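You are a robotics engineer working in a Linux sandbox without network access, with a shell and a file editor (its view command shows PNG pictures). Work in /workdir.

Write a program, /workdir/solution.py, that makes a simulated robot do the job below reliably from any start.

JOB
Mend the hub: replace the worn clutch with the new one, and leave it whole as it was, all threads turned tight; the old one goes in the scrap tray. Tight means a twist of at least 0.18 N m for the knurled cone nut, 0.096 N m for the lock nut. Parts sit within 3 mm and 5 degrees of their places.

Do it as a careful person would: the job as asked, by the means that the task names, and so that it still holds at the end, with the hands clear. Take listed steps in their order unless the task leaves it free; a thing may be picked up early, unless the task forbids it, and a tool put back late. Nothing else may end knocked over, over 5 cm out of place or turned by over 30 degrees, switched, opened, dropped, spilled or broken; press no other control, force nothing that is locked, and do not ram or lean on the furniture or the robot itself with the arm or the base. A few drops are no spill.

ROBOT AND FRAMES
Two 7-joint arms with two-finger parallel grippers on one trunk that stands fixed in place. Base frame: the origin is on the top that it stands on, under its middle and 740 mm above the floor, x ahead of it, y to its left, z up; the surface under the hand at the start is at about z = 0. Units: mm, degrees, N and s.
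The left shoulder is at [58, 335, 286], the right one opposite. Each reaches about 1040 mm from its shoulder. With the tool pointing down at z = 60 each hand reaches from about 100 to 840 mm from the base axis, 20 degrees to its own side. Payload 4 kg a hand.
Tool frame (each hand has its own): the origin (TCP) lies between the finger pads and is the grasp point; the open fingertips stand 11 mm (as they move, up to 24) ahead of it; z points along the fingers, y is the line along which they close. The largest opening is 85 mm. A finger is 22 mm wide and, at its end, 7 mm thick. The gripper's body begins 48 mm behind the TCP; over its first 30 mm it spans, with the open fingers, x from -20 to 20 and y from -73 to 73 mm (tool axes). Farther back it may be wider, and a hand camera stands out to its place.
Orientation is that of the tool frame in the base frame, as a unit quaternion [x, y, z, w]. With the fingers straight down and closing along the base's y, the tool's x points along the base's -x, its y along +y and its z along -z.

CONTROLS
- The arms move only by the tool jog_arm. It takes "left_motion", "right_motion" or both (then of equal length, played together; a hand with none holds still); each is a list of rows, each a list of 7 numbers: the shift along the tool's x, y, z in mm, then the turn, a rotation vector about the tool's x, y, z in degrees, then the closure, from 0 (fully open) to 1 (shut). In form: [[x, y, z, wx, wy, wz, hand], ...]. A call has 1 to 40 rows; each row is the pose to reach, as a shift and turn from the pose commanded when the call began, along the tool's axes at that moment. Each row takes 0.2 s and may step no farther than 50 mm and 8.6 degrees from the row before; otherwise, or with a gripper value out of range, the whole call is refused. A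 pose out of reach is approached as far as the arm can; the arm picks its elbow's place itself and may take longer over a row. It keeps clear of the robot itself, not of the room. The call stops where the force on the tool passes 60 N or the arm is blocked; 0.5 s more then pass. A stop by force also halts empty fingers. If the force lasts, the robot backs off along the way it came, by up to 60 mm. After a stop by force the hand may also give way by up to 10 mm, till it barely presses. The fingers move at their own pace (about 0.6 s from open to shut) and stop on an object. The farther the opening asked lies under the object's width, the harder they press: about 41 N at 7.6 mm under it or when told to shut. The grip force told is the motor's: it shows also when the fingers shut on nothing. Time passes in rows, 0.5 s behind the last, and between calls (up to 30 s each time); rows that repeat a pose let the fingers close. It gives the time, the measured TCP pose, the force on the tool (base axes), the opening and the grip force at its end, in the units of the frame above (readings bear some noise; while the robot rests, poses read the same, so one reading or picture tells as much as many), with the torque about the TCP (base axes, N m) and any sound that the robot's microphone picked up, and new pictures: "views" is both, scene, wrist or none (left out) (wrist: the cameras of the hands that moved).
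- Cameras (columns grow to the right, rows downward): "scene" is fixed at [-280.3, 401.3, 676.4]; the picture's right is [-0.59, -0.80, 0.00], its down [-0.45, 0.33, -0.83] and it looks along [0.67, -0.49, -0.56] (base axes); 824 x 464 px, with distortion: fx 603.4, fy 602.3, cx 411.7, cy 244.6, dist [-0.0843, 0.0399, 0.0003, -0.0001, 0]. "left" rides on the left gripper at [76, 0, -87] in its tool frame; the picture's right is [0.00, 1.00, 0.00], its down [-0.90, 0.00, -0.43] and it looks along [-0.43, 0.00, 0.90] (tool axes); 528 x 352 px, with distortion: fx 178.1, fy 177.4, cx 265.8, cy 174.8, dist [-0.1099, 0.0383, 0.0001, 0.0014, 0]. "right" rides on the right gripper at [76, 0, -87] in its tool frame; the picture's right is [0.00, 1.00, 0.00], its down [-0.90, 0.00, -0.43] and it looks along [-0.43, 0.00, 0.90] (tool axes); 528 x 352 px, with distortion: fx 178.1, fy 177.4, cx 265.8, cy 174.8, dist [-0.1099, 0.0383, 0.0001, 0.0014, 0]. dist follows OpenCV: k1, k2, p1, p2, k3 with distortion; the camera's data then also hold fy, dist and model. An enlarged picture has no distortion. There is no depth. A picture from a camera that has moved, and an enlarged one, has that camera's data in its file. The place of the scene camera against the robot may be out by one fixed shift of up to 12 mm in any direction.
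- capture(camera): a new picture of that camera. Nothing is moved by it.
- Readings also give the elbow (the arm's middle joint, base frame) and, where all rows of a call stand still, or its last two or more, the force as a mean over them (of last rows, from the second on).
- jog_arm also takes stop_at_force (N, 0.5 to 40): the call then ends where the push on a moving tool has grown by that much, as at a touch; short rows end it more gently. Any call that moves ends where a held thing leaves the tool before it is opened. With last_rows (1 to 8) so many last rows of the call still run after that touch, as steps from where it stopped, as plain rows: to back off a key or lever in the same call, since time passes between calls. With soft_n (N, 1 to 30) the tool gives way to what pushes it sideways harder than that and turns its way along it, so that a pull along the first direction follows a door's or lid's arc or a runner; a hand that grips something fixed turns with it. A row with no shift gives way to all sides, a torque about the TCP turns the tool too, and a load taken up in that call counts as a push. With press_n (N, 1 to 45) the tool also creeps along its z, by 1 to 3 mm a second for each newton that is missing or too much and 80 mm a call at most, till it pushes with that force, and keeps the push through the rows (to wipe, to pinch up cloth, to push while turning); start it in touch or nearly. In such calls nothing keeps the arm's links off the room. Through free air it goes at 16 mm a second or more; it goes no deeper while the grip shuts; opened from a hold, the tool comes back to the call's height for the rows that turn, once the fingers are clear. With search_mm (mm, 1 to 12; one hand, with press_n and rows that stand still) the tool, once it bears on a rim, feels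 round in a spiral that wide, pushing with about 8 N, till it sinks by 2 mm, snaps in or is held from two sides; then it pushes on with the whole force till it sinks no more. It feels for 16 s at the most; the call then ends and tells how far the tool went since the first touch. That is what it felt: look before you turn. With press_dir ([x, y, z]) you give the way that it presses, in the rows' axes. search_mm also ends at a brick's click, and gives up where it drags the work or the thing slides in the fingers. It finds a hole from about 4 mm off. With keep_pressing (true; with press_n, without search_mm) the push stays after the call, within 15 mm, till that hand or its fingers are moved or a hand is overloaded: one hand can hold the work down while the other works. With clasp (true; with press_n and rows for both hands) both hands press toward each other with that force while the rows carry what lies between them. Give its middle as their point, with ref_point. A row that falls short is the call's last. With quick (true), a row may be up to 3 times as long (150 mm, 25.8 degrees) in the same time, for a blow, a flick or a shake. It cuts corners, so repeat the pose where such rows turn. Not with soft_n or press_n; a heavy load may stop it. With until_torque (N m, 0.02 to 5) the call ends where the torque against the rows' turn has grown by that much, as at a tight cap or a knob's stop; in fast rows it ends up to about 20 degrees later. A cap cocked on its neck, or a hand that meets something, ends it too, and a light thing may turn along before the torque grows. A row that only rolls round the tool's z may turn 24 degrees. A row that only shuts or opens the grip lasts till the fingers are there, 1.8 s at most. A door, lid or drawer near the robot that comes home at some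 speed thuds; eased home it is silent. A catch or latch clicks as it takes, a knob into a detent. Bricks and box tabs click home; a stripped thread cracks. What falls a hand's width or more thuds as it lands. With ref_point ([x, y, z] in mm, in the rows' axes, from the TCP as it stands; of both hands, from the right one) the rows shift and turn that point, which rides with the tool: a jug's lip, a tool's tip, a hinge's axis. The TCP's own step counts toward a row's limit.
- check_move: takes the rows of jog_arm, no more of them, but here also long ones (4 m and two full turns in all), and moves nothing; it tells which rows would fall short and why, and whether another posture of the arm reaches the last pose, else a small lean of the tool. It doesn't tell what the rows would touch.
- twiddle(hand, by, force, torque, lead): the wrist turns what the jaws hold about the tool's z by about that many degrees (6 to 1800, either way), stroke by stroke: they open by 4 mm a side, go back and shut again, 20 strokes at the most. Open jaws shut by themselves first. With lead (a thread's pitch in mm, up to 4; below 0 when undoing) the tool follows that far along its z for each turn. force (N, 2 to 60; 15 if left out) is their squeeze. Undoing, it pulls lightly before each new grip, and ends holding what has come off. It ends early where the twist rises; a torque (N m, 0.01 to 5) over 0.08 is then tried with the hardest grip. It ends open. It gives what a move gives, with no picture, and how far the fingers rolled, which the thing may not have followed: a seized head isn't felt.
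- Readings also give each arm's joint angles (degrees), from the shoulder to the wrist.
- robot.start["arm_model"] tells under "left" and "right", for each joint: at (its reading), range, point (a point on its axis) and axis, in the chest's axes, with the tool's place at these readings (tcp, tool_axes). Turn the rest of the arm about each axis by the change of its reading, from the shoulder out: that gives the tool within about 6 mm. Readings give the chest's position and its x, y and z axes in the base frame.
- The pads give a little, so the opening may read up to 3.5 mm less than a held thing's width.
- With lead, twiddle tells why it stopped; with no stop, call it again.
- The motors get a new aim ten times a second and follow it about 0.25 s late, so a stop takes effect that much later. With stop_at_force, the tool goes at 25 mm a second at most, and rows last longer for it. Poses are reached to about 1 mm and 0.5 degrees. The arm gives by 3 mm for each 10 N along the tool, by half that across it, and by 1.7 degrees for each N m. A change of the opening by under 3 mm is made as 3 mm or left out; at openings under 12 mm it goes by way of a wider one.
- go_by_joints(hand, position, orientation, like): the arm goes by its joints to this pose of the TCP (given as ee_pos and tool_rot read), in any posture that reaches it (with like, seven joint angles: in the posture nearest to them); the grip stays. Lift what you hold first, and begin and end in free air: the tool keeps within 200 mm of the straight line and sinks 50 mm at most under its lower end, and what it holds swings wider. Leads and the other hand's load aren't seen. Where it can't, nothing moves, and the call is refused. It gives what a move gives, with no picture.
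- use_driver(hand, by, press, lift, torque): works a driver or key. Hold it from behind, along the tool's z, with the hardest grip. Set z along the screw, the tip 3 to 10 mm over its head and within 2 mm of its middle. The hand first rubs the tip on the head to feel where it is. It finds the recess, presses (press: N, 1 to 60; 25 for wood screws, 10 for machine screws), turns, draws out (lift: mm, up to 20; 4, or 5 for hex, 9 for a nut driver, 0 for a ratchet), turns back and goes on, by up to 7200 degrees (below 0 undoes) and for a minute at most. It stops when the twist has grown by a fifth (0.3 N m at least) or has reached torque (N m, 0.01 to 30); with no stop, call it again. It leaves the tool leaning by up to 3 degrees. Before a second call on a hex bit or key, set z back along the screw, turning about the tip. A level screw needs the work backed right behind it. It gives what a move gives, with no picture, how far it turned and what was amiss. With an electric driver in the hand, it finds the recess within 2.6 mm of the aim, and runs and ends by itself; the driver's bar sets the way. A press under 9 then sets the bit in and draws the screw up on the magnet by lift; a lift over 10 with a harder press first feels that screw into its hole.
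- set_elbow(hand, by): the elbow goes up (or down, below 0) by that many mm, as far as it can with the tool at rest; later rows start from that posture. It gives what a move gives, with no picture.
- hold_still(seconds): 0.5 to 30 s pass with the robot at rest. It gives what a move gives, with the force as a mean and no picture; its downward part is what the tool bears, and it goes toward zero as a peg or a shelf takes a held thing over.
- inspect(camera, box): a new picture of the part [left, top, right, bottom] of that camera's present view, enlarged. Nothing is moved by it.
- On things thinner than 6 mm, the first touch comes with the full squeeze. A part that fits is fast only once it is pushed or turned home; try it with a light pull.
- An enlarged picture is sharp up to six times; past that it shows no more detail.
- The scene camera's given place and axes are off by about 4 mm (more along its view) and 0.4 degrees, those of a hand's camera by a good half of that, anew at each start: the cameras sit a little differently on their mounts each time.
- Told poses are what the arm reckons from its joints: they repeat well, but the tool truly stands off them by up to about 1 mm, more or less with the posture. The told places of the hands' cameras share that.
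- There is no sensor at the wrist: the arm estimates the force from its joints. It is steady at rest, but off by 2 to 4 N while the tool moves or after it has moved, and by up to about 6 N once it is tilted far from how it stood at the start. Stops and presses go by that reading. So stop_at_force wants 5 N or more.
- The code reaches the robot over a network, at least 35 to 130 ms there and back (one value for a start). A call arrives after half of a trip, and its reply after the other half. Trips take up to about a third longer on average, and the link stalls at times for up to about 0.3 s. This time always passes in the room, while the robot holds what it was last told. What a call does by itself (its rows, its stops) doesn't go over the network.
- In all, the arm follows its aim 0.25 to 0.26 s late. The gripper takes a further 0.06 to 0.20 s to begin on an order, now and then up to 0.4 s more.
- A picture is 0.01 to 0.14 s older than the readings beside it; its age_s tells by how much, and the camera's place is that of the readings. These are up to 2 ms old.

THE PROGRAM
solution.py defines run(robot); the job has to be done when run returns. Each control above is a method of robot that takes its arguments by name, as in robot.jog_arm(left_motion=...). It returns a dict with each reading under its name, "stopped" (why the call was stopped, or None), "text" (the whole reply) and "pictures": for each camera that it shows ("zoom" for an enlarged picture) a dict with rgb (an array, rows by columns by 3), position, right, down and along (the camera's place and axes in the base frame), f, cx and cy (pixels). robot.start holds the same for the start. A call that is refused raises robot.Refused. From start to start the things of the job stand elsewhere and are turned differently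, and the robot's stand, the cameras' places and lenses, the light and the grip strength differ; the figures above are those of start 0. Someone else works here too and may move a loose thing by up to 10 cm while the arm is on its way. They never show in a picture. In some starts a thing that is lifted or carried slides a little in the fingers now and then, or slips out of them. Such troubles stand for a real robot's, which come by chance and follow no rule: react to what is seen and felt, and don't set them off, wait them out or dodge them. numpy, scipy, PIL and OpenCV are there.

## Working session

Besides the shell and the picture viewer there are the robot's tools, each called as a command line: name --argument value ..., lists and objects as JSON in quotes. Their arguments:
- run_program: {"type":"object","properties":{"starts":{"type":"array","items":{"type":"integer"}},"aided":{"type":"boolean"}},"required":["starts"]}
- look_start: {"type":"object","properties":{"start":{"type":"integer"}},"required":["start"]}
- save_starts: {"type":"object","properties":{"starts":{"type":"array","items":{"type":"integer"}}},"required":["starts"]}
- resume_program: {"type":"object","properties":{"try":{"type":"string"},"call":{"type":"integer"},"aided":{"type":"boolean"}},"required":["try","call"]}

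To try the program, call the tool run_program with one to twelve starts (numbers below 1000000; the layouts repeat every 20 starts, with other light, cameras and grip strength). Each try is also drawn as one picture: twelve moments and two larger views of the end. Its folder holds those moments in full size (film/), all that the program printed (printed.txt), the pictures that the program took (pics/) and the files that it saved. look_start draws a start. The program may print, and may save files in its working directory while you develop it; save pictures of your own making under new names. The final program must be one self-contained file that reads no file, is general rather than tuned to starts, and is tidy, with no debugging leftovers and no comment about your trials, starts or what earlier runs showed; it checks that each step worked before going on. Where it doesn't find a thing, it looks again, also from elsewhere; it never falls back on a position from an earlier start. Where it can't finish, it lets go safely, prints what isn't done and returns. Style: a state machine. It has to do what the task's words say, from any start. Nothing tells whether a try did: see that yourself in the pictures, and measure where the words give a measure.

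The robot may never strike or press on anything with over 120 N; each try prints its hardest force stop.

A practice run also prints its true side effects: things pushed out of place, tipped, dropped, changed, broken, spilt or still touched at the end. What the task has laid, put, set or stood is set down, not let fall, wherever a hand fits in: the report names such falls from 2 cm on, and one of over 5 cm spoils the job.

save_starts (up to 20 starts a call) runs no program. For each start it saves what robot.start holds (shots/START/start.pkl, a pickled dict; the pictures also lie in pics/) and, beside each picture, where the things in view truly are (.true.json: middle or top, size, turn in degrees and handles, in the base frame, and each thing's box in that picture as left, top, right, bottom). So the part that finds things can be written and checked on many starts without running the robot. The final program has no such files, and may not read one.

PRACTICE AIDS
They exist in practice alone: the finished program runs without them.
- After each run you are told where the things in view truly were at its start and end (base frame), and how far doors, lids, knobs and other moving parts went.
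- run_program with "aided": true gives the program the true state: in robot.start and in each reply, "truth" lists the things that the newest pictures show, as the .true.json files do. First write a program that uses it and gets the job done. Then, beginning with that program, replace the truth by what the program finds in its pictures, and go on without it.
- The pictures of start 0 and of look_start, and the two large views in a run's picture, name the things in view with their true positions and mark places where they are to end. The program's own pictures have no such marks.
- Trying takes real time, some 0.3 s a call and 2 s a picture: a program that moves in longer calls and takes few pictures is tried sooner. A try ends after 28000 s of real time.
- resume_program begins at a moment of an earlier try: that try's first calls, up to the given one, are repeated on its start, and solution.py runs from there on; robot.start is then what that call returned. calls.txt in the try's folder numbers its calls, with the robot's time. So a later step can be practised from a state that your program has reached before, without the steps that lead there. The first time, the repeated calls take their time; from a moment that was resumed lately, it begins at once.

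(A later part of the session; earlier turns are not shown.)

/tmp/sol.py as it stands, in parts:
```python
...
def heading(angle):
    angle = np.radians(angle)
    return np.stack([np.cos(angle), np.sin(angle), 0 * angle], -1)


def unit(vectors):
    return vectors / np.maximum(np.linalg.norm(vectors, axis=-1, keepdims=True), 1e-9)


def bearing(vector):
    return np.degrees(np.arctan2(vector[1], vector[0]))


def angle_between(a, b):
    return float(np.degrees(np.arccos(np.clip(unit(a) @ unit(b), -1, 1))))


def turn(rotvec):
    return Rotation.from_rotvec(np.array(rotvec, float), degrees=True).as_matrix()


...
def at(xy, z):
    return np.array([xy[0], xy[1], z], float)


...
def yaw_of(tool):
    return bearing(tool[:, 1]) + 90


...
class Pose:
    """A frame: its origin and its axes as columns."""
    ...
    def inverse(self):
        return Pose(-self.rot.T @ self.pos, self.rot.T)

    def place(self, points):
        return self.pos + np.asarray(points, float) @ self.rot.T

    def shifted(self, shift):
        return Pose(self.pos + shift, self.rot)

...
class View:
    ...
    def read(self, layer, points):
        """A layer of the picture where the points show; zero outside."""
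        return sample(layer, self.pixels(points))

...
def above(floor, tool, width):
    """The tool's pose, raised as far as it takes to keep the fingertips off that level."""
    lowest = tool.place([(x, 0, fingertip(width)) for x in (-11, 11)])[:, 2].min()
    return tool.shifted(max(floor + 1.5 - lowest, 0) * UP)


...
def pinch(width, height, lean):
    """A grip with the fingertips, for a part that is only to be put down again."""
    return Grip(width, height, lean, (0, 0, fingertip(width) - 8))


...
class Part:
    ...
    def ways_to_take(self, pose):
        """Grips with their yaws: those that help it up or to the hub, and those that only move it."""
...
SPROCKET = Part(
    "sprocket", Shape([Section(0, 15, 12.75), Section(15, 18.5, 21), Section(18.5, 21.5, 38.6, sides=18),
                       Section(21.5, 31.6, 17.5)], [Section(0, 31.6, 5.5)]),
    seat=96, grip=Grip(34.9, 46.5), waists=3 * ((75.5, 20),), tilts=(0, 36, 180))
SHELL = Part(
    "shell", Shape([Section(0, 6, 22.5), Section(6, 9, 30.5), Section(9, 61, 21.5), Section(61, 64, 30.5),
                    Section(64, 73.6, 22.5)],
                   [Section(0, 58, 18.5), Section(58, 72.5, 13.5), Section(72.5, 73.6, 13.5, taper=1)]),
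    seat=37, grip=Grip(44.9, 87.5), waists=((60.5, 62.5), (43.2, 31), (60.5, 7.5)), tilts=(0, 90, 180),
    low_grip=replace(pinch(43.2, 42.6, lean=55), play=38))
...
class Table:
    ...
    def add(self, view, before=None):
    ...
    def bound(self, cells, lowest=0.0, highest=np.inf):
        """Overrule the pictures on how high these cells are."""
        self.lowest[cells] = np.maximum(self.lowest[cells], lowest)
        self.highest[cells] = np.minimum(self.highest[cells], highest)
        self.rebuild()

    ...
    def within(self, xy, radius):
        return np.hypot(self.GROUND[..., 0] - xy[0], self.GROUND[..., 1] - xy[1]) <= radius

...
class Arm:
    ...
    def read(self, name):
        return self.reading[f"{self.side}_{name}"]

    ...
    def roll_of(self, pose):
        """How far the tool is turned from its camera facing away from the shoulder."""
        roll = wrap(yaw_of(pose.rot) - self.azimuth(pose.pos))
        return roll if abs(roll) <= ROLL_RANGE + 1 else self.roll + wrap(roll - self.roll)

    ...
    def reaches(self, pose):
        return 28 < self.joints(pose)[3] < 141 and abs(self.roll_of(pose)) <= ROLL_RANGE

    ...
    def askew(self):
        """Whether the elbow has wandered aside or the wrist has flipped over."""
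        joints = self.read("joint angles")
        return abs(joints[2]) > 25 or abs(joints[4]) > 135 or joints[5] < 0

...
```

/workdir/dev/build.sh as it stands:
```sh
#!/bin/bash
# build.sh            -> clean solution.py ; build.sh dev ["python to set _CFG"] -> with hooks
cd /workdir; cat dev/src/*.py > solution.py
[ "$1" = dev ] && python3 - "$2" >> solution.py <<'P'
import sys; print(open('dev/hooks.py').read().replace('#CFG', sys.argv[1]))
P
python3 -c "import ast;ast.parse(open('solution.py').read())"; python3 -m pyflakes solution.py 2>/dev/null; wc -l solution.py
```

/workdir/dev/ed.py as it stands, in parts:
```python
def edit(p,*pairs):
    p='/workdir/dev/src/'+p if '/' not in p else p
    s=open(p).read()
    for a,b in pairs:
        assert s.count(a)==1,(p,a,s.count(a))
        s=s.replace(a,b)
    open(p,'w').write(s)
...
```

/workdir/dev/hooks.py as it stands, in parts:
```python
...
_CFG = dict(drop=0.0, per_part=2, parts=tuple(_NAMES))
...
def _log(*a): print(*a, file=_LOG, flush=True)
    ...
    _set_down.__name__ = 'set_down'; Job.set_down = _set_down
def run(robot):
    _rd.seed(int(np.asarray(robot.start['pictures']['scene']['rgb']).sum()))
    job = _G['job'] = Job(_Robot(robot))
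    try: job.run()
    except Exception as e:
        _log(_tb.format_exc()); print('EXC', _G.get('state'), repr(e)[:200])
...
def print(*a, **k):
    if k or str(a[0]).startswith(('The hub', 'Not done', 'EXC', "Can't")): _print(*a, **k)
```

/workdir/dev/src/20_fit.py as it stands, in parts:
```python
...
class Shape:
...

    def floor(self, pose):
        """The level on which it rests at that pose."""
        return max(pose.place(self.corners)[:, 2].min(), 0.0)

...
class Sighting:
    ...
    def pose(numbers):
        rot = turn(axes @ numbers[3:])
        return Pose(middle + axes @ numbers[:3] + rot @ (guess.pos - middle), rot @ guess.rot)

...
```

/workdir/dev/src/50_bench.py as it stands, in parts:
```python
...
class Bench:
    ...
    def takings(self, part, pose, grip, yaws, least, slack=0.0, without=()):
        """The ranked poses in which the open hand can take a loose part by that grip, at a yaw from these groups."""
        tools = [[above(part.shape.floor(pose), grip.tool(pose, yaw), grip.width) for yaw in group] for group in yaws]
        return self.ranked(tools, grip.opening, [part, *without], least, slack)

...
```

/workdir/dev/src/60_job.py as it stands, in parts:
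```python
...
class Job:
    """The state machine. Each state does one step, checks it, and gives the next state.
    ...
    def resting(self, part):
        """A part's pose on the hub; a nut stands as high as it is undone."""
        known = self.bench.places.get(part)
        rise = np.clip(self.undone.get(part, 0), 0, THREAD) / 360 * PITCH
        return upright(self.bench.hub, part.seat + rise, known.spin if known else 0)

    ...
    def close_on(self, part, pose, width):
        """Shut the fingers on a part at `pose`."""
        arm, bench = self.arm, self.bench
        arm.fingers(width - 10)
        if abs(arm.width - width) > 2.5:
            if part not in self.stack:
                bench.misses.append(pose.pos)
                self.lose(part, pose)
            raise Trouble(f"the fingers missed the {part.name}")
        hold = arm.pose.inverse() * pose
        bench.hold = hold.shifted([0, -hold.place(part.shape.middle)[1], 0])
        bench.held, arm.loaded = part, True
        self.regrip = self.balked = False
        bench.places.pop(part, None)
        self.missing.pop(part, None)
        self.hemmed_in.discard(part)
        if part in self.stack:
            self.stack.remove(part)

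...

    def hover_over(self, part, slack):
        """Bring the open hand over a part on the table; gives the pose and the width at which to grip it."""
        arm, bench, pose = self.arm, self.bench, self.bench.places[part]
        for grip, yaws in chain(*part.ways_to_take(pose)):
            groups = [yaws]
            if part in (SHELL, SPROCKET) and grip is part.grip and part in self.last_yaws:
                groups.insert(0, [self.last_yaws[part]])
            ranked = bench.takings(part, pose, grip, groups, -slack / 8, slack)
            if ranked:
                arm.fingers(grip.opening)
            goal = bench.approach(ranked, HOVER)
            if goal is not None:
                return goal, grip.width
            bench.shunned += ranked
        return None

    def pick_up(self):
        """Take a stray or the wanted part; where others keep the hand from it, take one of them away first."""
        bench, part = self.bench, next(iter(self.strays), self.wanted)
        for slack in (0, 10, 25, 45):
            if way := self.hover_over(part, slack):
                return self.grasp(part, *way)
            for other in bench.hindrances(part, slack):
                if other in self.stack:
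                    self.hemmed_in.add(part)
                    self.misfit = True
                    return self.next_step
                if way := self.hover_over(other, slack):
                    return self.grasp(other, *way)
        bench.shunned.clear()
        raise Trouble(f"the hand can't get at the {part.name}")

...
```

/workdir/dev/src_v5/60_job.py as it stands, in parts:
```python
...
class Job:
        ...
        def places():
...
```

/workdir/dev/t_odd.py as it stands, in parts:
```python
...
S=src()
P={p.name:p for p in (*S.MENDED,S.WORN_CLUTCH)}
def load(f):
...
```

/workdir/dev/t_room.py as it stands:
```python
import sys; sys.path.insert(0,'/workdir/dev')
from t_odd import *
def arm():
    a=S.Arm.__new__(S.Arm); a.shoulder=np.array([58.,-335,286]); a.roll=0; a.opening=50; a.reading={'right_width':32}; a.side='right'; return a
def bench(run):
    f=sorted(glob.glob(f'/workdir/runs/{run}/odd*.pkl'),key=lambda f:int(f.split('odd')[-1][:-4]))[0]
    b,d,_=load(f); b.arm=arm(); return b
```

```bash
cd /workdir && grep -n "SEE new clutch" runs/037_start162/log.txt | awk '{for(i=1;i<=NF;i++) if($i ~ /^m=/){split($i,a,"="); if(a[2]>0.4) print}}' | tail -5 | cut -c1-200
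cat > dev/t_162.py <<'EOF'
import sys; sys.path.insert(0,'/workdir/dev')
from t_room import *
np.set_printoptions(precision=0,suppress=True,linewidth=200)
b,d,_=load('/workdir/runs/037_start162/odd275.pkl'); b.arm=arm()
print(b.hub, {p.name:(q.pos) for p,q in b.places.items()})
R=pickle.load(open('/workdir/runs/037_start162/rec.pkl','rb'))
r=max((r for r in R if r['call']==284 and r['part']=='new clutch'),key=lambda r:r['match'])
part=P['new clutch']; pose=S.Pose(r['pos'],r['rot']); print(pose.pos,pose.tilt,S.bearing(pose.axis))
t=b.table
corners=pose.place(part.shape.corners)
t.bound(t.within(corners.mean(axis=0), part.shape.size + 12) & (t.heights < corners[:, 2].max() + 45), highest=0)
i,j=int((137+200)/10),int((17+600)/10)
print(t.heights[i-14:i+12,j-12:j+14])
b.places[part]=pose
def show(grip,yaws):
  for yaw in yaws:
    tool=S.above(part.shape.floor(pose),grip.tool(pose,yaw),grip.width)
    for slack in (0,45):
        room=b.room([tool.shifted(r*S.UP) for r in (0,40,100)],grip.opening,[part],slack)
        k=np.unravel_index(room.argmin(),room.shape)
        print(f'lean {grip.lean:.0f} yaw {yaw%360:.0f} reach {b.arm.reaches(tool)} roll {b.arm.roll_of(tool):.0f} slack {slack} min {room.min():.0f} at {tuple(map(int,k))} r0 {room[0].min():.0f}', end=' | ')
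    print()
for grip,yaws in S.chain(*part.ways_to_take(pose)): show(grip,yaws)
print()
for lean in (0,-16,22.5): show(S.pinch(*part.waists[0],lean), range(0,360,30))
EOF
python3 dev/t_162.py
```

```text
345:   #280 SEE new clutch table m=0.44 [137.3  17.5  18.7] tilt=32 az=-97  
346:   #280 SEE new clutch table m=0.52 [136.9  16.8  18.2] tilt=27 az=-90  
363:   #284 SEE new clutch table m=0.45 [137.   16.6  18.1] tilt=27 az=-92  
365:   #284 SEE new clutch table m=0.44 [136.8  16.5  18.1] tilt=26 az=-89  
367:   #284 SEE new clutch table m=0.49 [136.9  16.4  18.9] tilt=27 az=-90  
[160. 100.   0.] {'lock nut': array([281.,  70.,   0.]), 'cone nut': array([290., -31.,  -0.]), 'sprocket': array([ 400., -101.,   -0.]), 'shell': array([270., 160.,  -0.]), 'worn clutch': array([ 334., -259.,    4.])}
[137.  22.   8.] 27.185073263714198 -90.36526002245446
[[  0.   0.   0.   0.   0.   0.   0. 290. 290. 500. 500. 500. 500. 500. 290. 290. 290. 290. 290. 290.   0.   0.   0.   0.   0.   0.]
 [  0.   0.   0.   0.   0.   0.  85.  85. 115. 500. 500. 500. 500. 500. 290. 290. 290. 290.   0.   0.   0.   0.   0.   0.   0.   0.]
 [  0.   0.   0.   0.   0.   0.   0.  85. 115. 500. 500. 500. 500. 500. 290. 290.   0.   0.   0.   0.   0.   0.   0.   0.   0.   0.]
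 [  0.   0.   0.   0.   0.   0.   0.  85. 115. 500. 500. 500. 500. 500. 290. 210.   0.   0.   0.   0.   0.   0.   0.   0.   0.   0.]
 [  0.   0.   0.   0.   0.   0.   0.  85. 115. 130. 210. 240. 290. 290. 290. 240.   0.   0.   0.   0.   0.   0.   0.   0.   0.   0.]
 [  0.   0.   0.   0.   0.   0.   0.   0. 115. 140. 220. 260. 290. 290. 290. 280.   0.   0.   0.   0.   0.   0.   0.   0.   0.   0.]
 [  0.   0.   0.   0.   0.   0.   0.   0. 115. 120. 160. 270. 290. 290. 290. 290. 250.   0.   0.   0.   0.   0.   0.   0.   0.   0.]
 [  0.   0.   0.   0.   0.   0.   0.   0. 115. 120. 160. 280. 290. 290. 290. 290. 280.   0.   0.   0.   0.   0.   0.   0.   0.   0.]
 [  0.   0.   0.   0.   0.   0.   0.   0. 115. 115. 160. 270. 290. 290. 290. 290.   0.   0.   0.   0.   0.   0.   0.   0.   0.   0.]
 [  0.   0.   0.   0.   0.   0.   0.   0.   0.   0.   0. 190. 290. 290. 290. 290.   0.   0.   0.   0.   0.   0.   0.   0.   0.   0.]
 [  0.   0.   0.   0.   0.   0.   0.   0.   0.   0.   0.   0.   0.   0.   0.   0.   0.   0.   0.   0.   0.   0.   0.   0.   0.   0.]
 [  0.   0.   0.   0.   0.   0.   0.   0.   0.   0.   0.   0.   0.   0.   0.   0.   0.   0.   0.   0.   0.   0.   0.   0.   0.   0.]
 [  0.   0.   0.   0.   0.   0.   0.   0.   0.   0.   0.   0.   0.   0.   0.   0.   0.   0.   0.   0.   0.   0.   0.   0.   0.   0.]
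 [  0.   0.   0.   0.   0.   0.   0.   0.   0.   0.   0.   0.   0.   0.   0.   0.   0.   0.   0.   0.   0.   0.   0.   0.   0.   0.]
 [  0.   0.   0.   0.   0.   0.   0.   0.   0.   0.   0.   0.   0.   0.   0.   0.  20.  20.  20.  20.  20.  20.  10.   0.   0.   0.]
 [  0.   0.   0.   0.   0.   0.   0.   0.   0.   0.   0.   0.   0.   0.   0.   0.  20.  20.  20.  20.  20.   0.  36.  36.  36.  36.]
 [  0.   0.   0.   0.   0.   0.   0.   0.   0.   0.   0.   0.   0.   0.   0.  36.  36.  36.  36.  36.  36.  36.  36.  36.  36.  36.]
 [  0.   0.   0.   0.   0.   0.   0.   0.   0.   0.  36.  36.  36.  36.  36.  36.  36.  36.  36.  36.  36.  36.  36.  36.  36.  36.]
 [  0.   0.   0.   0.   0.   0.   0.   0.   0.   0.  36.  36.  36.  36.  36.  36.  36.  36.  36.  36.  36.  36.  36.  36.  36.  36.]
 [  0.   0.   0.   0.   0.   0.   0.   0.   0.   0.  36.  36.  36.  36.  36.  36.  36.  36.  36.  36.  36.  20.  20.  20.  20.  20.]
 [  0.   0.   0.   0.   0.   0.   0.   0.   0.   0.  36.  36.  36.  36.  36.  36.  36.  36.  20.  20.  20.  20.  20.  20.  20.  20.]
 [  0.   0.   0.   0.   0.   0.   0.   0.   0.   0.   0.  36.  36.  36.  36.   0.   0.   0.   0.   0.   0.   0.   0.   0.   0.   0.]
 [  0.   0.   0.   0.   0.   0.   0.   0.   0.   0.   0.   0.   0.   0.   0.   0.   0.   0.   0.   0.   0.   0.   0.   0.   0.   0.]
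 [  0.   0.   0.   0.   0.   0.   0.   0.   0.   0.   0.   0.   0.   0.   0.   0.   0.   0.   0.   0.   0.   0.   0.   0.   0.   0.]
 [  0.   0.   0.   0.   0.   0.   0.   0.   0.   0.   0.   0.   0.   0.   0.   0.   0.   0.   0.   0.   0.   0.   0.   0.   0.   0.]
 [  0.   0.   0.   0.   0.   0.   0.   0.   0.   0.   0.   0.   0.   0.   0.   0.   0.   0.   0.   0.   0.   0.   0.   0.   0.   0.]]
lean 27 yaw 90 reach False roll 12 slack 0 min -11 at (0, 5) r0 -11 | lean 27 yaw 90 reach False roll 12 slack 45 min 24 at (0, 16) r0 24 | 
lean -32 yaw 270 reach False roll -167 slack 0 min -13 at (0, 2) r0 -13 | lean -32 yaw 270 reach False roll -167 slack 45 min 32 at (0, 2) r0 32 | 
lean -32 yaw 270 reach False roll -168 slack 0 min -16 at (0, 2) r0 -16 | lean -32 yaw 270 reach False roll -168 slack 45 min 29 at (0, 2) r0 29 | 
lean 45 yaw 90 reach False roll 13 slack 0 min -18 at (0, 7) r0 -18 | lean 45 yaw 90 reach False roll 13 slack 45 min 27 at (0, 7) r0 27 | 
lean 0 yaw 270 reach False roll -168 slack 0 min -14 at (0, 9) r0 -14 | lean 0 yaw 270 reach False roll -168 slack 45 min 27 at (0, 10) r0 27 | 
lean 0 yaw 90 reach True roll 12 slack 0 min -16 at (0, 16) r0 -16 | lean 0 yaw 90 reach True roll 12 slack 45 min -16 at (0, 16) r0 -16 | 
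lean -16 yaw 270 reach False roll -168 slack 0 min -14 at (0, 2) r0 -14 | lean -16 yaw 270 reach False roll -168 slack 45 min 31 at (0, 2) r0 31 | 
lean -16 yaw 90 reach True roll 12 slack 0 min -24 at (0, 17) r0 -24 | lean -16 yaw 90 reach True roll 12 slack 45 min -24 at (0, 17) r0 -24 | 
lean 22 yaw 270 reach False roll -168 slack 0 min -25 at (0, 11) r0 -25 | lean 22 yaw 270 reach False roll -168 slack 45 min -25 at (0, 11) r0 -25 | 
lean 22 yaw 90 reach False roll 12 slack 0 min -15 at (0, 7) r0 -15 | lean 22 yaw 90 reach False roll 12 slack 45 min 16 at (0, 16) r0 16 | 
lean -32 yaw 270 reach False roll -168 slack 0 min -16 at (0, 2) r0 -16 | lean -32 yaw 270 reach False roll -168 slack 45 min 29 at (0, 2) r0 29 | 
lean -32 yaw 90 reach True roll 12 slack 0 min -35 at (0, 11) r0 -35 | lean -32 yaw 90 reach True roll 12 slack 45 min -35 at (0, 11) r0 -35 | 
lean 45 yaw 270 reach False roll -168 slack 0 min -35 at (0, 10) r0 -35 | lean 45 yaw 270 reach False roll -168 slack 45 min -35 at (0, 10) r0 -35 | 
lean 45 yaw 90 reach False roll 13 slack 0 min -18 at (0, 7) r0 -18 | lean 45 yaw 90 reach False roll 13 slack 45 min 27 at (0, 7) r0 27 | 

lean 0 yaw 0 reach True roll -77 slack 0 min -7 at (0, 1) r0 -7 | lean 0 yaw 0 reach True roll -77 slack 45 min 7 at (0, 4) r0 7 | 
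lean 0 yaw 30 reach True roll -47 slack 0 min -8 at (0, 7) r0 -8 | lean 0 yaw 30 reach True roll -47 slack 45 min 15 at (0, 17) r0 15 | 
lean 0 yaw 60 reach True roll -17 slack 0 min -18 at (0, 16) r0 -18 | lean 0 yaw 60 reach True roll -17 slack 45 min -18 at (0, 16) r0 -18 | 
lean 0 yaw 90 reach True roll 13 slack 0 min -16 at (0, 16) r0 -16 | lean 0 yaw 90 reach True roll 13 slack 45 min -16 at (0, 16) r0 -16 | 
lean 0 yaw 120 reach True roll 43 slack 0 min -14 at (0, 7) r0 -14 | lean 0 yaw 120 reach True roll 43 slack 45 min 16 at (0, 17) r0 16 | 
lean 0 yaw 150 reach True roll 73 slack 0 min -22 at (0, 17) r0 -22 | lean 0 yaw 150 reach True roll 73 slack 45 min 7 at (0, 9) r0 7 | 
lean 0 yaw 180 reach True roll 103 slack 0 min -33 at (0, 16) r0 -33 | lean 0 yaw 180 reach True roll 103 slack 45 min 7 at (0, 9) r0 7 | 
lean 0 yaw 210 reach True roll 133 slack 0 min -26 at (0, 16) r0 -26 | lean 0 yaw 210 reach True roll 133 slack 45 min 19 at (0, 16) r0 19 | 
lean 0 yaw 240 reach False roll 163 slack 0 min -14 at (0, 2) r0 -14 | lean 0 yaw 240 reach False roll 163 slack 45 min 27 at (0, 10) r0 27 | 
lean 0 yaw 270 reach False roll -167 slack 0 min -14 at (0, 9) r0 -14 | lean 0 yaw 270 reach False roll -167 slack 45 min 27 at (0, 10) r0 27 | 
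lean 0 yaw 300 reach True roll -137 slack 0 min -14 at (0, 2) r0 -14 | lean 0 yaw 300 reach True roll -137 slack 45 min 20 at (0, 4) r0 20 | 
lean 0 yaw 330 reach True roll -107 slack 0 min -14 at (0, 2) r0 -14 | lean 0 yaw 330 reach True roll -107 slack 45 min 7 at (0, 4) r0 7 | 
lean -16 yaw 0 reach True roll -77 slack 0 min -8 at (0, 2) r0 -8 | lean -16 yaw 0 reach True roll -77 slack 45 min 1 at (0, 4) r0 1 | 
lean -16 yaw 30 reach True roll -47 slack 0 min -12 at (0, 7) r0 -12 | lean -16 yaw 30 reach True roll -47 slack 45 min 3 at (0, 4) r0 3 | 
lean -16 yaw 60 reach True roll -17 slack 0 min -25 at (0, 17) r0 -25 | lean -16 yaw 60 reach True roll -17 slack 45 min -25 at (0, 17) r0 -25 | 
lean -16 yaw 90 reach True roll 12 slack 0 min -23 at (0, 17) r0 -23 | lean -16 yaw 90 reach True roll 12 slack 45 min -23 at (0, 17) r0 -23 | 
lean -16 yaw 120 reach True roll 42 slack 0 min -19 at (0, 4) r0 -19 | lean -16 yaw 120 reach True roll 42 slack 45 min 3 at (0, 9) r0 3 | 
lean -16 yaw 150 reach True roll 72 slack 0 min -39 at (0, 12) r0 -39 | lean -16 yaw 150 reach True roll 72 slack 45 min 1 at (0, 9) r0 1 | 
lean -16 yaw 180 reach True roll 102 slack 0 min -51 at (0, 13) r0 -51 | lean -16 yaw 180 reach True roll 102 slack 45 min -6 at (0, 13) r0 -6 | 
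lean -16 yaw 210 reach True roll 132 slack 0 min -33 at (0, 13) r0 -33 | lean -16 yaw 210 reach True roll 132 slack 45 min 12 at (0, 13) r0 12 | 
lean -16 yaw 240 reach False roll 162 slack 0 min -19 at (0, 9) r0 -19 | lean -16 yaw 240 reach False roll 162 slack 45 min 26 at (0, 9) r0 26 | 
lean -16 yaw 270 reach False roll -167 slack 0 min -14 at (0, 2) r0 -14 | lean -16 yaw 270 reach False roll -167 slack 45 min 31 at (0, 2) r0 31 | 
lean -16 yaw 300 reach True roll -137 slack 0 min -14 at (0, 2) r0 -14 | lean -16 yaw 300 reach True roll -137 slack 45 min 31 at (0, 2) r0 31 | 
lean -16 yaw 330 reach True roll -107 slack 0 min -14 at (0, 2) r0 -14 | lean -16 yaw 330 reach True roll -107 slack 45 min 15 at (0, 3) r0 15 | 
lean 22 yaw 0 reach True roll -78 slack 0 min -65 at (0, 22) r0 -65 | lean 22 yaw 0 reach True roll -78 slack 45 min -20 at (0, 22) r0 -20 | 
lean 22 yaw 30 reach True roll -48 slack 0 min -38 at (0, 11) r0 -38 | lean 22 yaw 30 reach True roll -48 slack 45 min 7 at (0, 11) r0 7 | 
lean 22 yaw 60 reach False roll -18 slack 0 min -23 at (0, 4) r0 -23 | lean 22 yaw 60 reach False roll -18 slack 45 min 16 at (0, 16) r0 16 | 
lean 22 yaw 90 reach False roll 13 slack 0 min -15 at (0, 7) r0 -15 | lean 22 yaw 90 reach False roll 13 slack 45 min 16 at (0, 16) r0 16 | 
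lean 22 yaw 120 reach True roll 43 slack 0 min -15 at (0, 7) r0 -15 | lean 22 yaw 120 reach True roll 43 slack 45 min 27 at (0, 16) r0 27 | 
lean 22 yaw 150 reach True roll 73 slack 0 min -15 at (0, 7) r0 -15 | lean 22 yaw 150 reach True roll 73 slack 45 min 17 at (0, 8) r0 17 | 
lean 22 yaw 180 reach True roll 103 slack 0 min -11 at (0, 7) r0 -11 | lean 22 yaw 180 reach True roll 103 slack 45 min -1 at (0, 9) r0 -1 | 
lean 22 yaw 210 reach True roll 133 slack 0 min -14 at (0, 2) r0 -14 | lean 22 yaw 210 reach True roll 133 slack 45 min -4 at (0, 9) r0 -4 | 
lean 22 yaw 240 reach False roll 163 slack 0 min -26 at (0, 11) r0 -26 | lean 22 yaw 240 reach False roll 163 slack 45 min -26 at (0, 11) r0 -26 | 
lean 22 yaw 270 reach False roll -168 slack 0 min -25 at (0, 11) r0 -25 | lean 22 yaw 270 reach False roll -168 slack 45 min -25 at (0, 11) r0 -25 | 
lean 22 yaw 300 reach True roll -138 slack 0 min -23 at (0, 9) r0 -23 | lean 22 yaw 300 reach True roll -138 slack 45 min -4 at (0, 4) r0 -4 | 
lean 22 yaw 330 reach True roll -108 slack 0 min -51 at (0, 21) r0 -51 | lean 22 yaw 330 reach True roll -108 slack 45 min -6 at (0, 21) r0 -6 | 
```

```bash
cd /workdir && cat dev/src/00_head.py && cat dev/t_near2.py && cat dev/ed.py
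```

```text
"""Mend the coaster hub: swap its worn clutch for the new one and scrap the old.

The right arm does the work, guided by its hand camera; the left one is put out of the way.
Parts are found by fitting their known shapes to edges in the pictures, and obstacles by carving
a map out of the space that is seen to be empty. Class Job, at the end, is the state machine.
Lengths are in mm, angles in degrees, forces in N.
"""
from contextlib import suppress
from dataclasses import dataclass, replace
from itertools import chain, islice, product
from operator import itemgetter

import cv2
import numpy as np
from scipy import ndimage
from scipy.optimize import least_squares
from scipy.spatial.transform import Rotation

UP = np.array([0.0, 0.0, 1.0])


class Trouble(Exception):
    """A step went wrong; the job may still go on."""


# ---------------------------------------------------------------- geometry

def wrap(angle, period=360.0):
    return (angle + period / 2) % period - period / 2


def heading(angle):
    angle = np.radians(angle)
    return np.stack([np.cos(angle), np.sin(angle), 0 * angle], -1)


def unit(vectors):
    return vectors / np.maximum(np.linalg.norm(vectors, axis=-1, keepdims=True), 1e-9)


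def bearing(vector):
    return np.degrees(np.arctan2(vector[1], vector[0]))


def angle_between(a, b):
    return float(np.degrees(np.arccos(np.clip(unit(a) @ unit(b), -1, 1))))


def turn(rotvec):
    return Rotation.from_rotvec(np.array(rotvec, float), degrees=True).as_matrix()


def rotvec_of(matrix):
    return Rotation.from_matrix(matrix).as_rotvec(degrees=True)


def at(xy, z):
    return np.array([xy[0], xy[1], z], float)


def distance(a, b):
    """The distance between two places as seen from above."""
    return float(np.hypot(a[0] - b[0], a[1] - b[1]))


def pointing_down(yaw, lean=0.0):
    """Tool axes with the camera toward `yaw` and the wrist leaning away from it by `lean`."""
    return np.column_stack([heading(yaw), heading(yaw - 90), -UP]) @ turn([0, lean, 0])


def yaw_of(tool):
    return bearing(tool[:, 1]) + 90


@dataclass
class Pose:
    """A frame: its origin and its axes as columns."""
    pos: np.ndarray
    rot: np.ndarray

    def __mul__(self, inner):
        return Pose(self.pos + self.rot @ inner.pos, self.rot @ inner.rot)

    def inverse(self):
        return Pose(-self.rot.T @ self.pos, self.rot.T)

    def place(self, points):
        return self.pos + np.asarray(points, float) @ self.rot.T

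    def shifted(self, shift):
        return Pose(self.pos + shift, self.rot)

    def varied(self, change):
        """Shifted and turned in its own axes by six numbers."""
        return self * Pose(np.array(change[:3], float), turn(change[3:]))

    @property
    def axis(self):
        return self.rot[:, 2]

    @property
    def spin(self):
        return bearing(self.rot[:, 0])

    @property
    def tilt(self):
        return angle_between(self.axis, UP)

    @property
    def on_end(self):
        return abs(self.axis[2]) > 0.95

    def near(self, other, shift, angle):
        return (np.linalg.norm(self.pos - other.pos) < shift
                and np.linalg.norm(rotvec_of(self.rot.T @ other.rot)) < angle)


def upright(xy, z=0.0, spin=0.0):
    return Pose(at(xy, z), turn([0, 0, spin]))


import sys; sys.path.insert(0,'/workdir/dev')
from t_room import *
import copy
np.set_printoptions(precision=0,suppress=True,linewidth=200)
rng=np.random.default_rng(1)
runs=sys.argv[1:]
tot={}
for run in runs:
    b=bench(run); hub=b.hub; t=b.table
    b.arm.roll=0
    for part,n in ((S.LOCK_NUT,4),(S.SPROCKET,2),(S.SHELL,1),(S.NEW_CLUTCH,0)):
        for trial in range(14):
            tilt=rng.choice([x for x in part.tilts if x in (0,90,180)])
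            r=rng.uniform(part.shape.size+32,part.shape.size+95); place=hub+r*S.heading(rng.uniform(0,360))
            i,j=int(round((place[0]+200)/10)),int(round((place[1]+600)/10))
            k=int(part.shape.size//10)
            if t.heights[i-k:i+k+1,j-k:j+k+1].max()>25: continue
            if t.heights[i,j]>0: place=S.at(place,8)
            pose=part.shape.resting(place,S.turn(rng.uniform(0,360)*S.UP)@S.turn([0,tilt,0]))
            res=[]
            for m in (n,0):
                b.places={p:S.upright(hub,p.seat) for p in S.MENDED[:m]}
                got=None
                for slack,(grip,yaws) in S.product((0,10,25,45),S.chain(*part.ways_to_take(pose))):
                    if b.takings(part,pose,grip,[yaws[::2] if len(yaws)>20 else yaws],-slack/8,slack): got=slack; break
                res.append(got)
            key=(part.name,int(tilt)); tot.setdefault(key,[]).append(res)
for key,v in sorted(tot.items()):
    print(key,len(v),'stack:',{s:sum(x[0]==s for x in v) for s in (0,10,25,45,None)},'bare:',{s:sum(x[1]==s for x in v) for s in (0,10,25,45,None)})
def edit(p,*pairs):
    p='/workdir/dev/src/'+p if '/' not in p else p
    s=open(p).read()
    for a,b in pairs:
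        assert s.count(a)==1,(p,a,s.count(a))
        s=s.replace(a,b)
    open(p,'w').write(s)
def between(p,start,end,new):
    p='/workdir/dev/src/'+p if '/' not in p else p
    s=open(p).read(); assert s.count(start)==1,(start,s.count(start)); i=s.index(start); j=s.index(end,i+len(start))
    open(p,'w').write(s[:i]+new+s[j:])
```

```bash
cd /workdir && cp -r dev/src dev/src_v8 && cat > /tmp/e.py <<'EOF'
import sys; sys.path.insert(0,'/workdir/dev')
from ed import *
edit('20_fit.py',('''    def floor(self, pose):
''','''    def squared(self, hold):
        """A pose in the tool as the shutting fingers leave it: midway between them and flat on their pads."""
        axis = unit(hold.axis * ([0, 1, 0] if abs(hold.axis[1]) > 0.7 else [1, 0, 1]))
        rot = turn(angle_between(hold.axis, axis) * unit(np.cross(hold.axis, axis))) @ hold.rot
        return Pose(hold.place(self.middle) * [1, 0, 1] - rot @ self.middle, rot)

    def floor(self, pose):
'''))
edit('60_job.py',('''        hold = arm.pose.inverse() * pose
        bench.hold = hold.shifted([0, -hold.place(part.shape.middle)[1], 0])
''','''        bench.hold = part.shape.squared(arm.pose.inverse() * pose)
'''),
('''    def hover_over(self, part, slack):''','''    def hover_over(self, part, skew, slack):'''),
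('''            groups = [yaws]
            if part in (SHELL, SPROCKET) and grip''','''            groups = [np.add(yaws, skew)]
            if part in (SHELL, SPROCKET) and grip'''),
('''        """Take a stray or the wanted part; where others keep the hand from it, take one of them away first."""
''','''        """Take a stray or the wanted part; where others keep the hand from it, take one of them away first.

        In a tight place the hand makes do with less room, and at last comes at the part askew.
        """
'''),
('''        for slack in (0, 10, 25, 45):
            if way := self.hover_over(part, slack):''','''        for skew, slack in product((0, 13, -13, 26, -26), (0, 10, 25, 45)):
            if way := self.hover_over(part, skew, slack):'''),
('''self.hover_over(other, slack)''','''self.hover_over(other, skew, slack)'''))
EOF
python3 /tmp/e.py && cat > dev/t_near3.py <<'EOF'
import sys; sys.path.insert(0,'/workdir/dev')
from t_room import *
rng=np.random.default_rng(2)
tot={}
for run in sys.argv[1:]:
    b=bench(run); hub=b.hub; t=b.table; b.arm.roll=0; b.places={}
    for part in (S.LOCK_NUT,S.SPROCKET,S.SHELL,S.NEW_CLUTCH):
        for trial in range(16):
            tilt=rng.choice([*[x for x in part.tilts if x],27,150,70])
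            r=rng.uniform(part.shape.size+22,part.shape.size+150); place=hub+r*S.heading(rng.uniform(0,360))
            i,j=int(round((place[0]+200)/10)),int(round((place[1]+600)/10))
            k=int(part.shape.size//10)
            if t.heights[i-k:i+k+1,j-k:j+k+1].max()>25: continue
            if t.heights[i,j]>0: place=S.at(place,8)
            pose=part.shape.resting(place,S.turn(rng.uniform(0,360)*S.UP)@S.turn([0,tilt,0]))
            got=None
            for skew,slack,(grip,yaws) in S.product((0,13,-13,26,-26),(0,10,25,45),S.chain(*part.ways_to_take(pose))):
                if b.takings(part,pose,grip,[np.add(yaws[::2] if len(yaws)>20 else yaws,skew)],-slack/8,slack): got=(abs(skew),slack); break
            if got is None or got[0]: print(run,part.name,tilt,place.round(),round(r),got)
            tot.setdefault(part.name,[]).append(got)
from collections import Counter
for k,v in tot.items(): print(k,len(v),sorted(Counter(map(str,v)).items()))
EOF
ls -d runs/036* runs/037* | wc -l; (time python3 dev/t_near3.py $(ls -d runs/037* | xargs -n1 basename | head -6)) > /tmp/a.txt 2>&1 & (python3 dev/t_near3.py $(ls -d runs/036* | xargs -n1 basename | head -6)) > /tmp/b.txt 2>&1; wait; cat /tmp/a.txt /tmp/b.txt
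```

```text
24
xargs: basename: terminated by signal 13
037_start162 lock nut 27 [122. 124.   0.] 45 (26, 45)
lock nut 77 [('(0, 0)', 47), ('(0, 10)', 18), ('(0, 25)', 9), ('(0, 45)', 2), ('(26, 45)', 1)]
sprocket 54 [('(0, 0)', 43), ('(0, 10)', 3), ('(0, 25)', 3), ('(0, 45)', 5)]
shell 34 [('(0, 0)', 33), ('(0, 10)', 1)]
new clutch 78 [('(0, 0)', 64), ('(0, 10)', 7), ('(0, 25)', 5), ('(0, 45)', 2)]

real	0m5.632s
user	0m4.893s
sys	0m0.578s
xargs: basename: terminated by signal 13
036_start150 lock nut 27 [173. -26.   0.] 46 None
036_start150 lock nut 27 [255. -39.   0.] 60 (13, 45)
036_start155 new clutch 27 [147.  13.   0.] 63 (13, 10)
lock nut 60 [('(0, 0)', 39), ('(0, 10)', 8), ('(0, 25)', 8), ('(0, 45)', 3), ('(13, 45)', 1), ('None', 1)]
sprocket 40 [('(0, 0)', 33), ('(0, 10)', 1), ('(0, 25)', 6)]
shell 33 [('(0, 0)', 33)]
new clutch 70 [('(0, 0)', 52), ('(0, 10)', 10), ('(0, 25)', 4), ('(0, 45)', 3), ('(13, 10)', 1)]
```

```bash
cd /workdir && dev/build.sh dev && python3 - <<'EOF'
import sys; sys.path.insert(0,'/workdir/dev')
import re
s=open('/workdir/dev/t_162.py').read().split('def show')[0]
exec(s.replace('print(t.heights','(t.heights'))
for skew,slack,(grip,yaws) in S.product((0,13,-13,26,-26),(0,10,25,45),S.chain(*part.ways_to_take(pose))):
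    r=b.takings(part,pose,grip,[np.add(yaws,skew)],-slack/8,slack)
    if r: print(skew,slack,grip,S.yaw_of(r[0].rot)); h=r[0].inverse()*pose; print(h.axis*100, part.shape.squared(h).axis*100, h.pos, part.shape.squared(h).pos); break
EOF
```

```text
2013 solution.py
[160. 100.   0.] {'lock nut': array([281.,  70.,   0.]), 'cone nut': array([290., -31.,  -0.]), 'sprocket': array([ 400., -101.,   -0.]), 'shell': array([270., 160.,  -0.]), 'worn clutch': array([ 334., -259.,    4.])}
[137.  22.   8.] 27.185073263714198 -90.36526002245446
13 25 Grip(width=31.6, height=7, lean=0.0, point=(0, 0, np.float64(15.06416636400472)), play=18.0) -77.36526002245446
[ 45.  10. -89.] [ 45.   0. -89.] [-3. -1. 21.] [-3. -0. 21.]
```

run_program --starts '[162]'

```text
start 162: the program ran to its end; ended at 779 s after 403 calls; force stops 0; side effects: none; picture: runs/038_start162/film.png
truly, at the start (base frame, mm): clutch middle [114.0, -71.0, 12.0], turned 21.0 degrees; hub shell middle [160.0, 100.0, 74.0], turned -90.0 degrees; sprocket driver middle [160.0, 100.0, 112.0], turned -90.0 degrees; knurled cone nut middle [160.0, 100.0, 134.0], turned -90.0 degrees; lock nut middle [160.0, 100.0, 145.0], turned -90.0 degrees; scrap tray top [330.0, -256.0, 4.0], turned -105.0 degrees; hub leaflet middle [451.0, 248.0, 133.0], turned -72.0 degrees; scrap tray middle [330.0, -256.0, 14.0], turned -105.0 degrees
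truly, at the end (base frame, mm): clutch middle [160.0, 99.0, 79.0], turned 16.0 degrees; hub shell middle [160.0, 100.0, 74.0], turned -85.0 degrees; sprocket driver middle [160.0, 100.0, 112.0], turned -90.0 degrees; knurled cone nut middle [160.0, 100.0, 134.0], turned 101.0 degrees; lock nut middle [160.0, 100.0, 145.0], turned 159.0 degrees; worn clutch middle [330.0, -254.0, 16.0], turned -118.0 degrees; scrap tray top [330.0, -256.0, 4.0], turned -105.0 degrees; scrap tray middle [330.0, -256.0, 14.0], turned -105.0 degrees; pump valve middle [250.0, -575.0, 36.0], turned -90.0 degrees; shampoo button middle [186.0, -560.0, 18.0], turned -90.0 degrees; dispenser leaflet middle [469.0, -620.0, 133.0], turned -90.0 degrees; pump valve middle [250.0, -630.0, 36.0], turned -90.0 degrees; pump holder middle [250.0, -630.0, 22.0], turned 0.0 degrees
The hub is mended and the worn clutch is in the scrap tray.
```

```bash
cd /workdir && grep -E "^STATE|TROUBLE|HINDER|TIGHT" runs/038_start162/log.txt | cut -c1-200 | sed -n 17,70p
```

```text
STATE scrap #180 t=374 stack=0 held=worn clutch
STATE pick_up #195 t=390 stack=0 held=None
STATE put_on #209 t=413 stack=0 held=new clutch
STATE pick_up #222 t=432 stack=1 held=None
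STATE put_on #235 t=448 stack=1 held=shell
STATE pick_up #248 t=466 stack=2 held=None
STATE put_on #262 t=483 stack=2 held=sprocket
STATE pick_up #275 t=499 stack=3 held=None
STATE put_on #289 t=516 stack=3 held=cone nut
STATE screw_on #302 t=532 stack=4 held=None
STATE pick_up #334 t=628 stack=4 held=None
STATE put_on #348 t=650 stack=4 held=lock nut
STATE screw_on #361 t=663 stack=5 held=None
STATE check #389 t=761 stack=5 held=None
```

```bash
cd /workdir && python3 - <<'EOF'
import sys; sys.path.insert(0,'/workdir/dev')
from ed import *
edit('/workdir/dev/hooks.py',('''def run(robot):
    _rd.seed''','''if _CFG.get('skew'):
    _ho = Job.hover_over
    def _hover_over(s, part, skew, slack):
        if not s.bench.places[part].on_end and not skew: skew = _rd.choice((26, -26, 13)); _log('  INJECT skew', part.name, skew, round(s.bench.places[part].tilt))
        return _ho(s, part, skew, slack)
    Job.hover_over = _hover_over
def run(robot):
    _rd.seed'''))
EOF
dev/build.sh dev "_CFG.update(drop=0.5, per_part=1, skew=1)"
```

```text
2019 solution.py
```

run_program --starts '[2,3,7,11]' --aided true

```text
start 2: the program ran to its end; ended at 804 s after 440 calls; force stops 0; side effects: hub clutch worn was dropped, not set down; picture: runs/039_start2/film.png
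truly, at the start (base frame, mm): clutch middle [114.0, -71.0, 12.0], turned 21.0 degrees; hub shell middle [160.0, 100.0, 74.0], turned -90.0 degrees; sprocket driver middle [160.0, 100.0, 112.0], turned -90.0 degrees; knurled cone nut middle [160.0, 100.0, 134.0], turned -90.0 degrees; lock nut middle [160.0, 100.0, 145.0], turned -90.0 degrees; scrap tray top [330.0, -256.0, 4.0], turned -105.0 degrees; hub leaflet middle [451.0, 248.0, 133.0], turned -72.0 degrees; scrap tray middle [330.0, -256.0, 14.0], turned -105.0 degrees
truly, at the end (base frame, mm): 
Can't go on: the worn clutch isn't in sight.
Not done: the worn clutch isn't in the scrap tray; the new clutch isn't on the hub; the shell isn't on the hub; the sprocket isn't on the hub; the cone nut isn't on the hub; the lock nut isn't on the hub

start 3: the program ran to its end; ended at 1767 s after 989 calls; force stops 0; side effects: hub cone nut on the floor; picture: runs/039_start3/film.png
truly, at the start (base frame, mm): clutch middle [342.0, 27.0, 12.0], turned -126.0 degrees; hub shell middle [210.0, 100.0, 74.0], turned -90.0 degrees; sprocket driver middle [210.0, 100.0, 112.0], turned -90.0 degrees; knurled cone nut middle [210.0, 100.0, 134.0], turned -90.0 degrees; lock nut middle [210.0, 100.0, 145.0], turned -90.0 degrees; scrap tray top [317.0, -136.0, 4.0], turned -105.0 degrees; scrap tray middle [317.0, -136.0, 14.0], turned -105.0 degrees; hub leaflet middle [518.0, 206.0, 133.0], turned -79.0 degrees
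truly, at the end (base frame, mm): clutch middle [210.0, 101.0, 79.0], turned -66.0 degrees; hub shell middle [210.0, 101.0, 74.0], turned 116.0 degrees; sprocket driver middle [210.0, 100.0, 112.0], turned -32.0 degrees; knurled cone nut middle [-305.0, 1308.0, -728.0], turned 63.0 degrees; lock nut middle [329.0, 121.0, 5.0], turned 110.0 degrees; worn clutch middle [324.0, -147.0, 16.0], turned -124.0 degrees; scrap tray top [313.0, -146.0, 4.0], turned -111.0 degrees; scrap tray middle [313.0, -146.0, 14.0], turned -111.0 degrees; hub leaflet middle [525.0, 208.0, 133.0], turned -77.0 degrees
Can't go on: the cone nut isn't in sight.
Not done: the cone nut isn't on the hub; the lock nut isn't on the hub

start 7: the program ran to its end; ended at 1329 s after 912 calls; force stops 0; side effects: none; picture: runs/039_start7/film.png
truly, at the start (base frame, mm): clutch middle [425.0, 210.0, 12.0], turned -174.0 degrees; hub shell middle [450.0, 90.0, 74.0], turned -180.0 degrees; sprocket driver middle [450.0, 90.0, 112.0], turned -180.0 degrees; knurled cone nut middle [450.0, 90.0, 134.0], turned -180.0 degrees; lock nut middle [450.0, 90.0, 145.0], turned -180.0 degrees; scrap tray top [100.0, -127.0, 4.0], turned 172.0 degrees; hub leaflet middle [533.0, -178.0, 133.0], turned 173.0 degrees
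truly, at the end (base frame, mm): clutch middle [451.0, 90.0, 79.0], turned 167.0 degrees; hub shell middle [451.0, 90.0, 74.0], turned 180.0 degrees; sprocket driver middle [200.0, 101.0, 16.0], turned 132.0 degrees; knurled cone nut middle [362.0, 92.0, 6.0], turned 58.0 degrees; lock nut middle [270.0, 10.0, 5.0], turned 80.0 degrees; worn clutch middle [95.0, -129.0, 20.0], turned 40.0 degrees; scrap tray top [100.0, -127.0, 4.0], turned 172.0 degrees; hub leaflet middle [534.0, -179.0, 133.0], turned 173.0 degrees
Not done: the sprocket isn't on the hub; the cone nut isn't on the hub; the lock nut isn't on the hub

start 11: the program ran to its end; ended at 2189 s after 1278 calls; force stops 0; side effects: none; picture: runs/039_start11/film.png
truly, at the start (base frame, mm): clutch middle [166.0, -62.0, 12.0], turned -140.0 degrees; hub shell middle [160.0, 100.0, 74.0], turned -90.0 degrees; sprocket driver middle [160.0, 100.0, 112.0], turned -90.0 degrees; knurled cone nut middle [160.0, 100.0, 134.0], turned -90.0 degrees; lock nut middle [160.0, 100.0, 145.0], turned -90.0 degrees; scrap tray top [201.0, -252.0, 4.0], turned -81.0 degrees; hub leaflet middle [438.0, 129.0, 133.0], turned -99.0 degrees; scrap tray middle [201.0, -252.0, 14.0], turned -81.0 degrees
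truly, at the end (base frame, mm): 
Can't go on: the cone nut isn't in sight.
Not done: the cone nut isn't on the hub; the lock nut isn't on the hub
```

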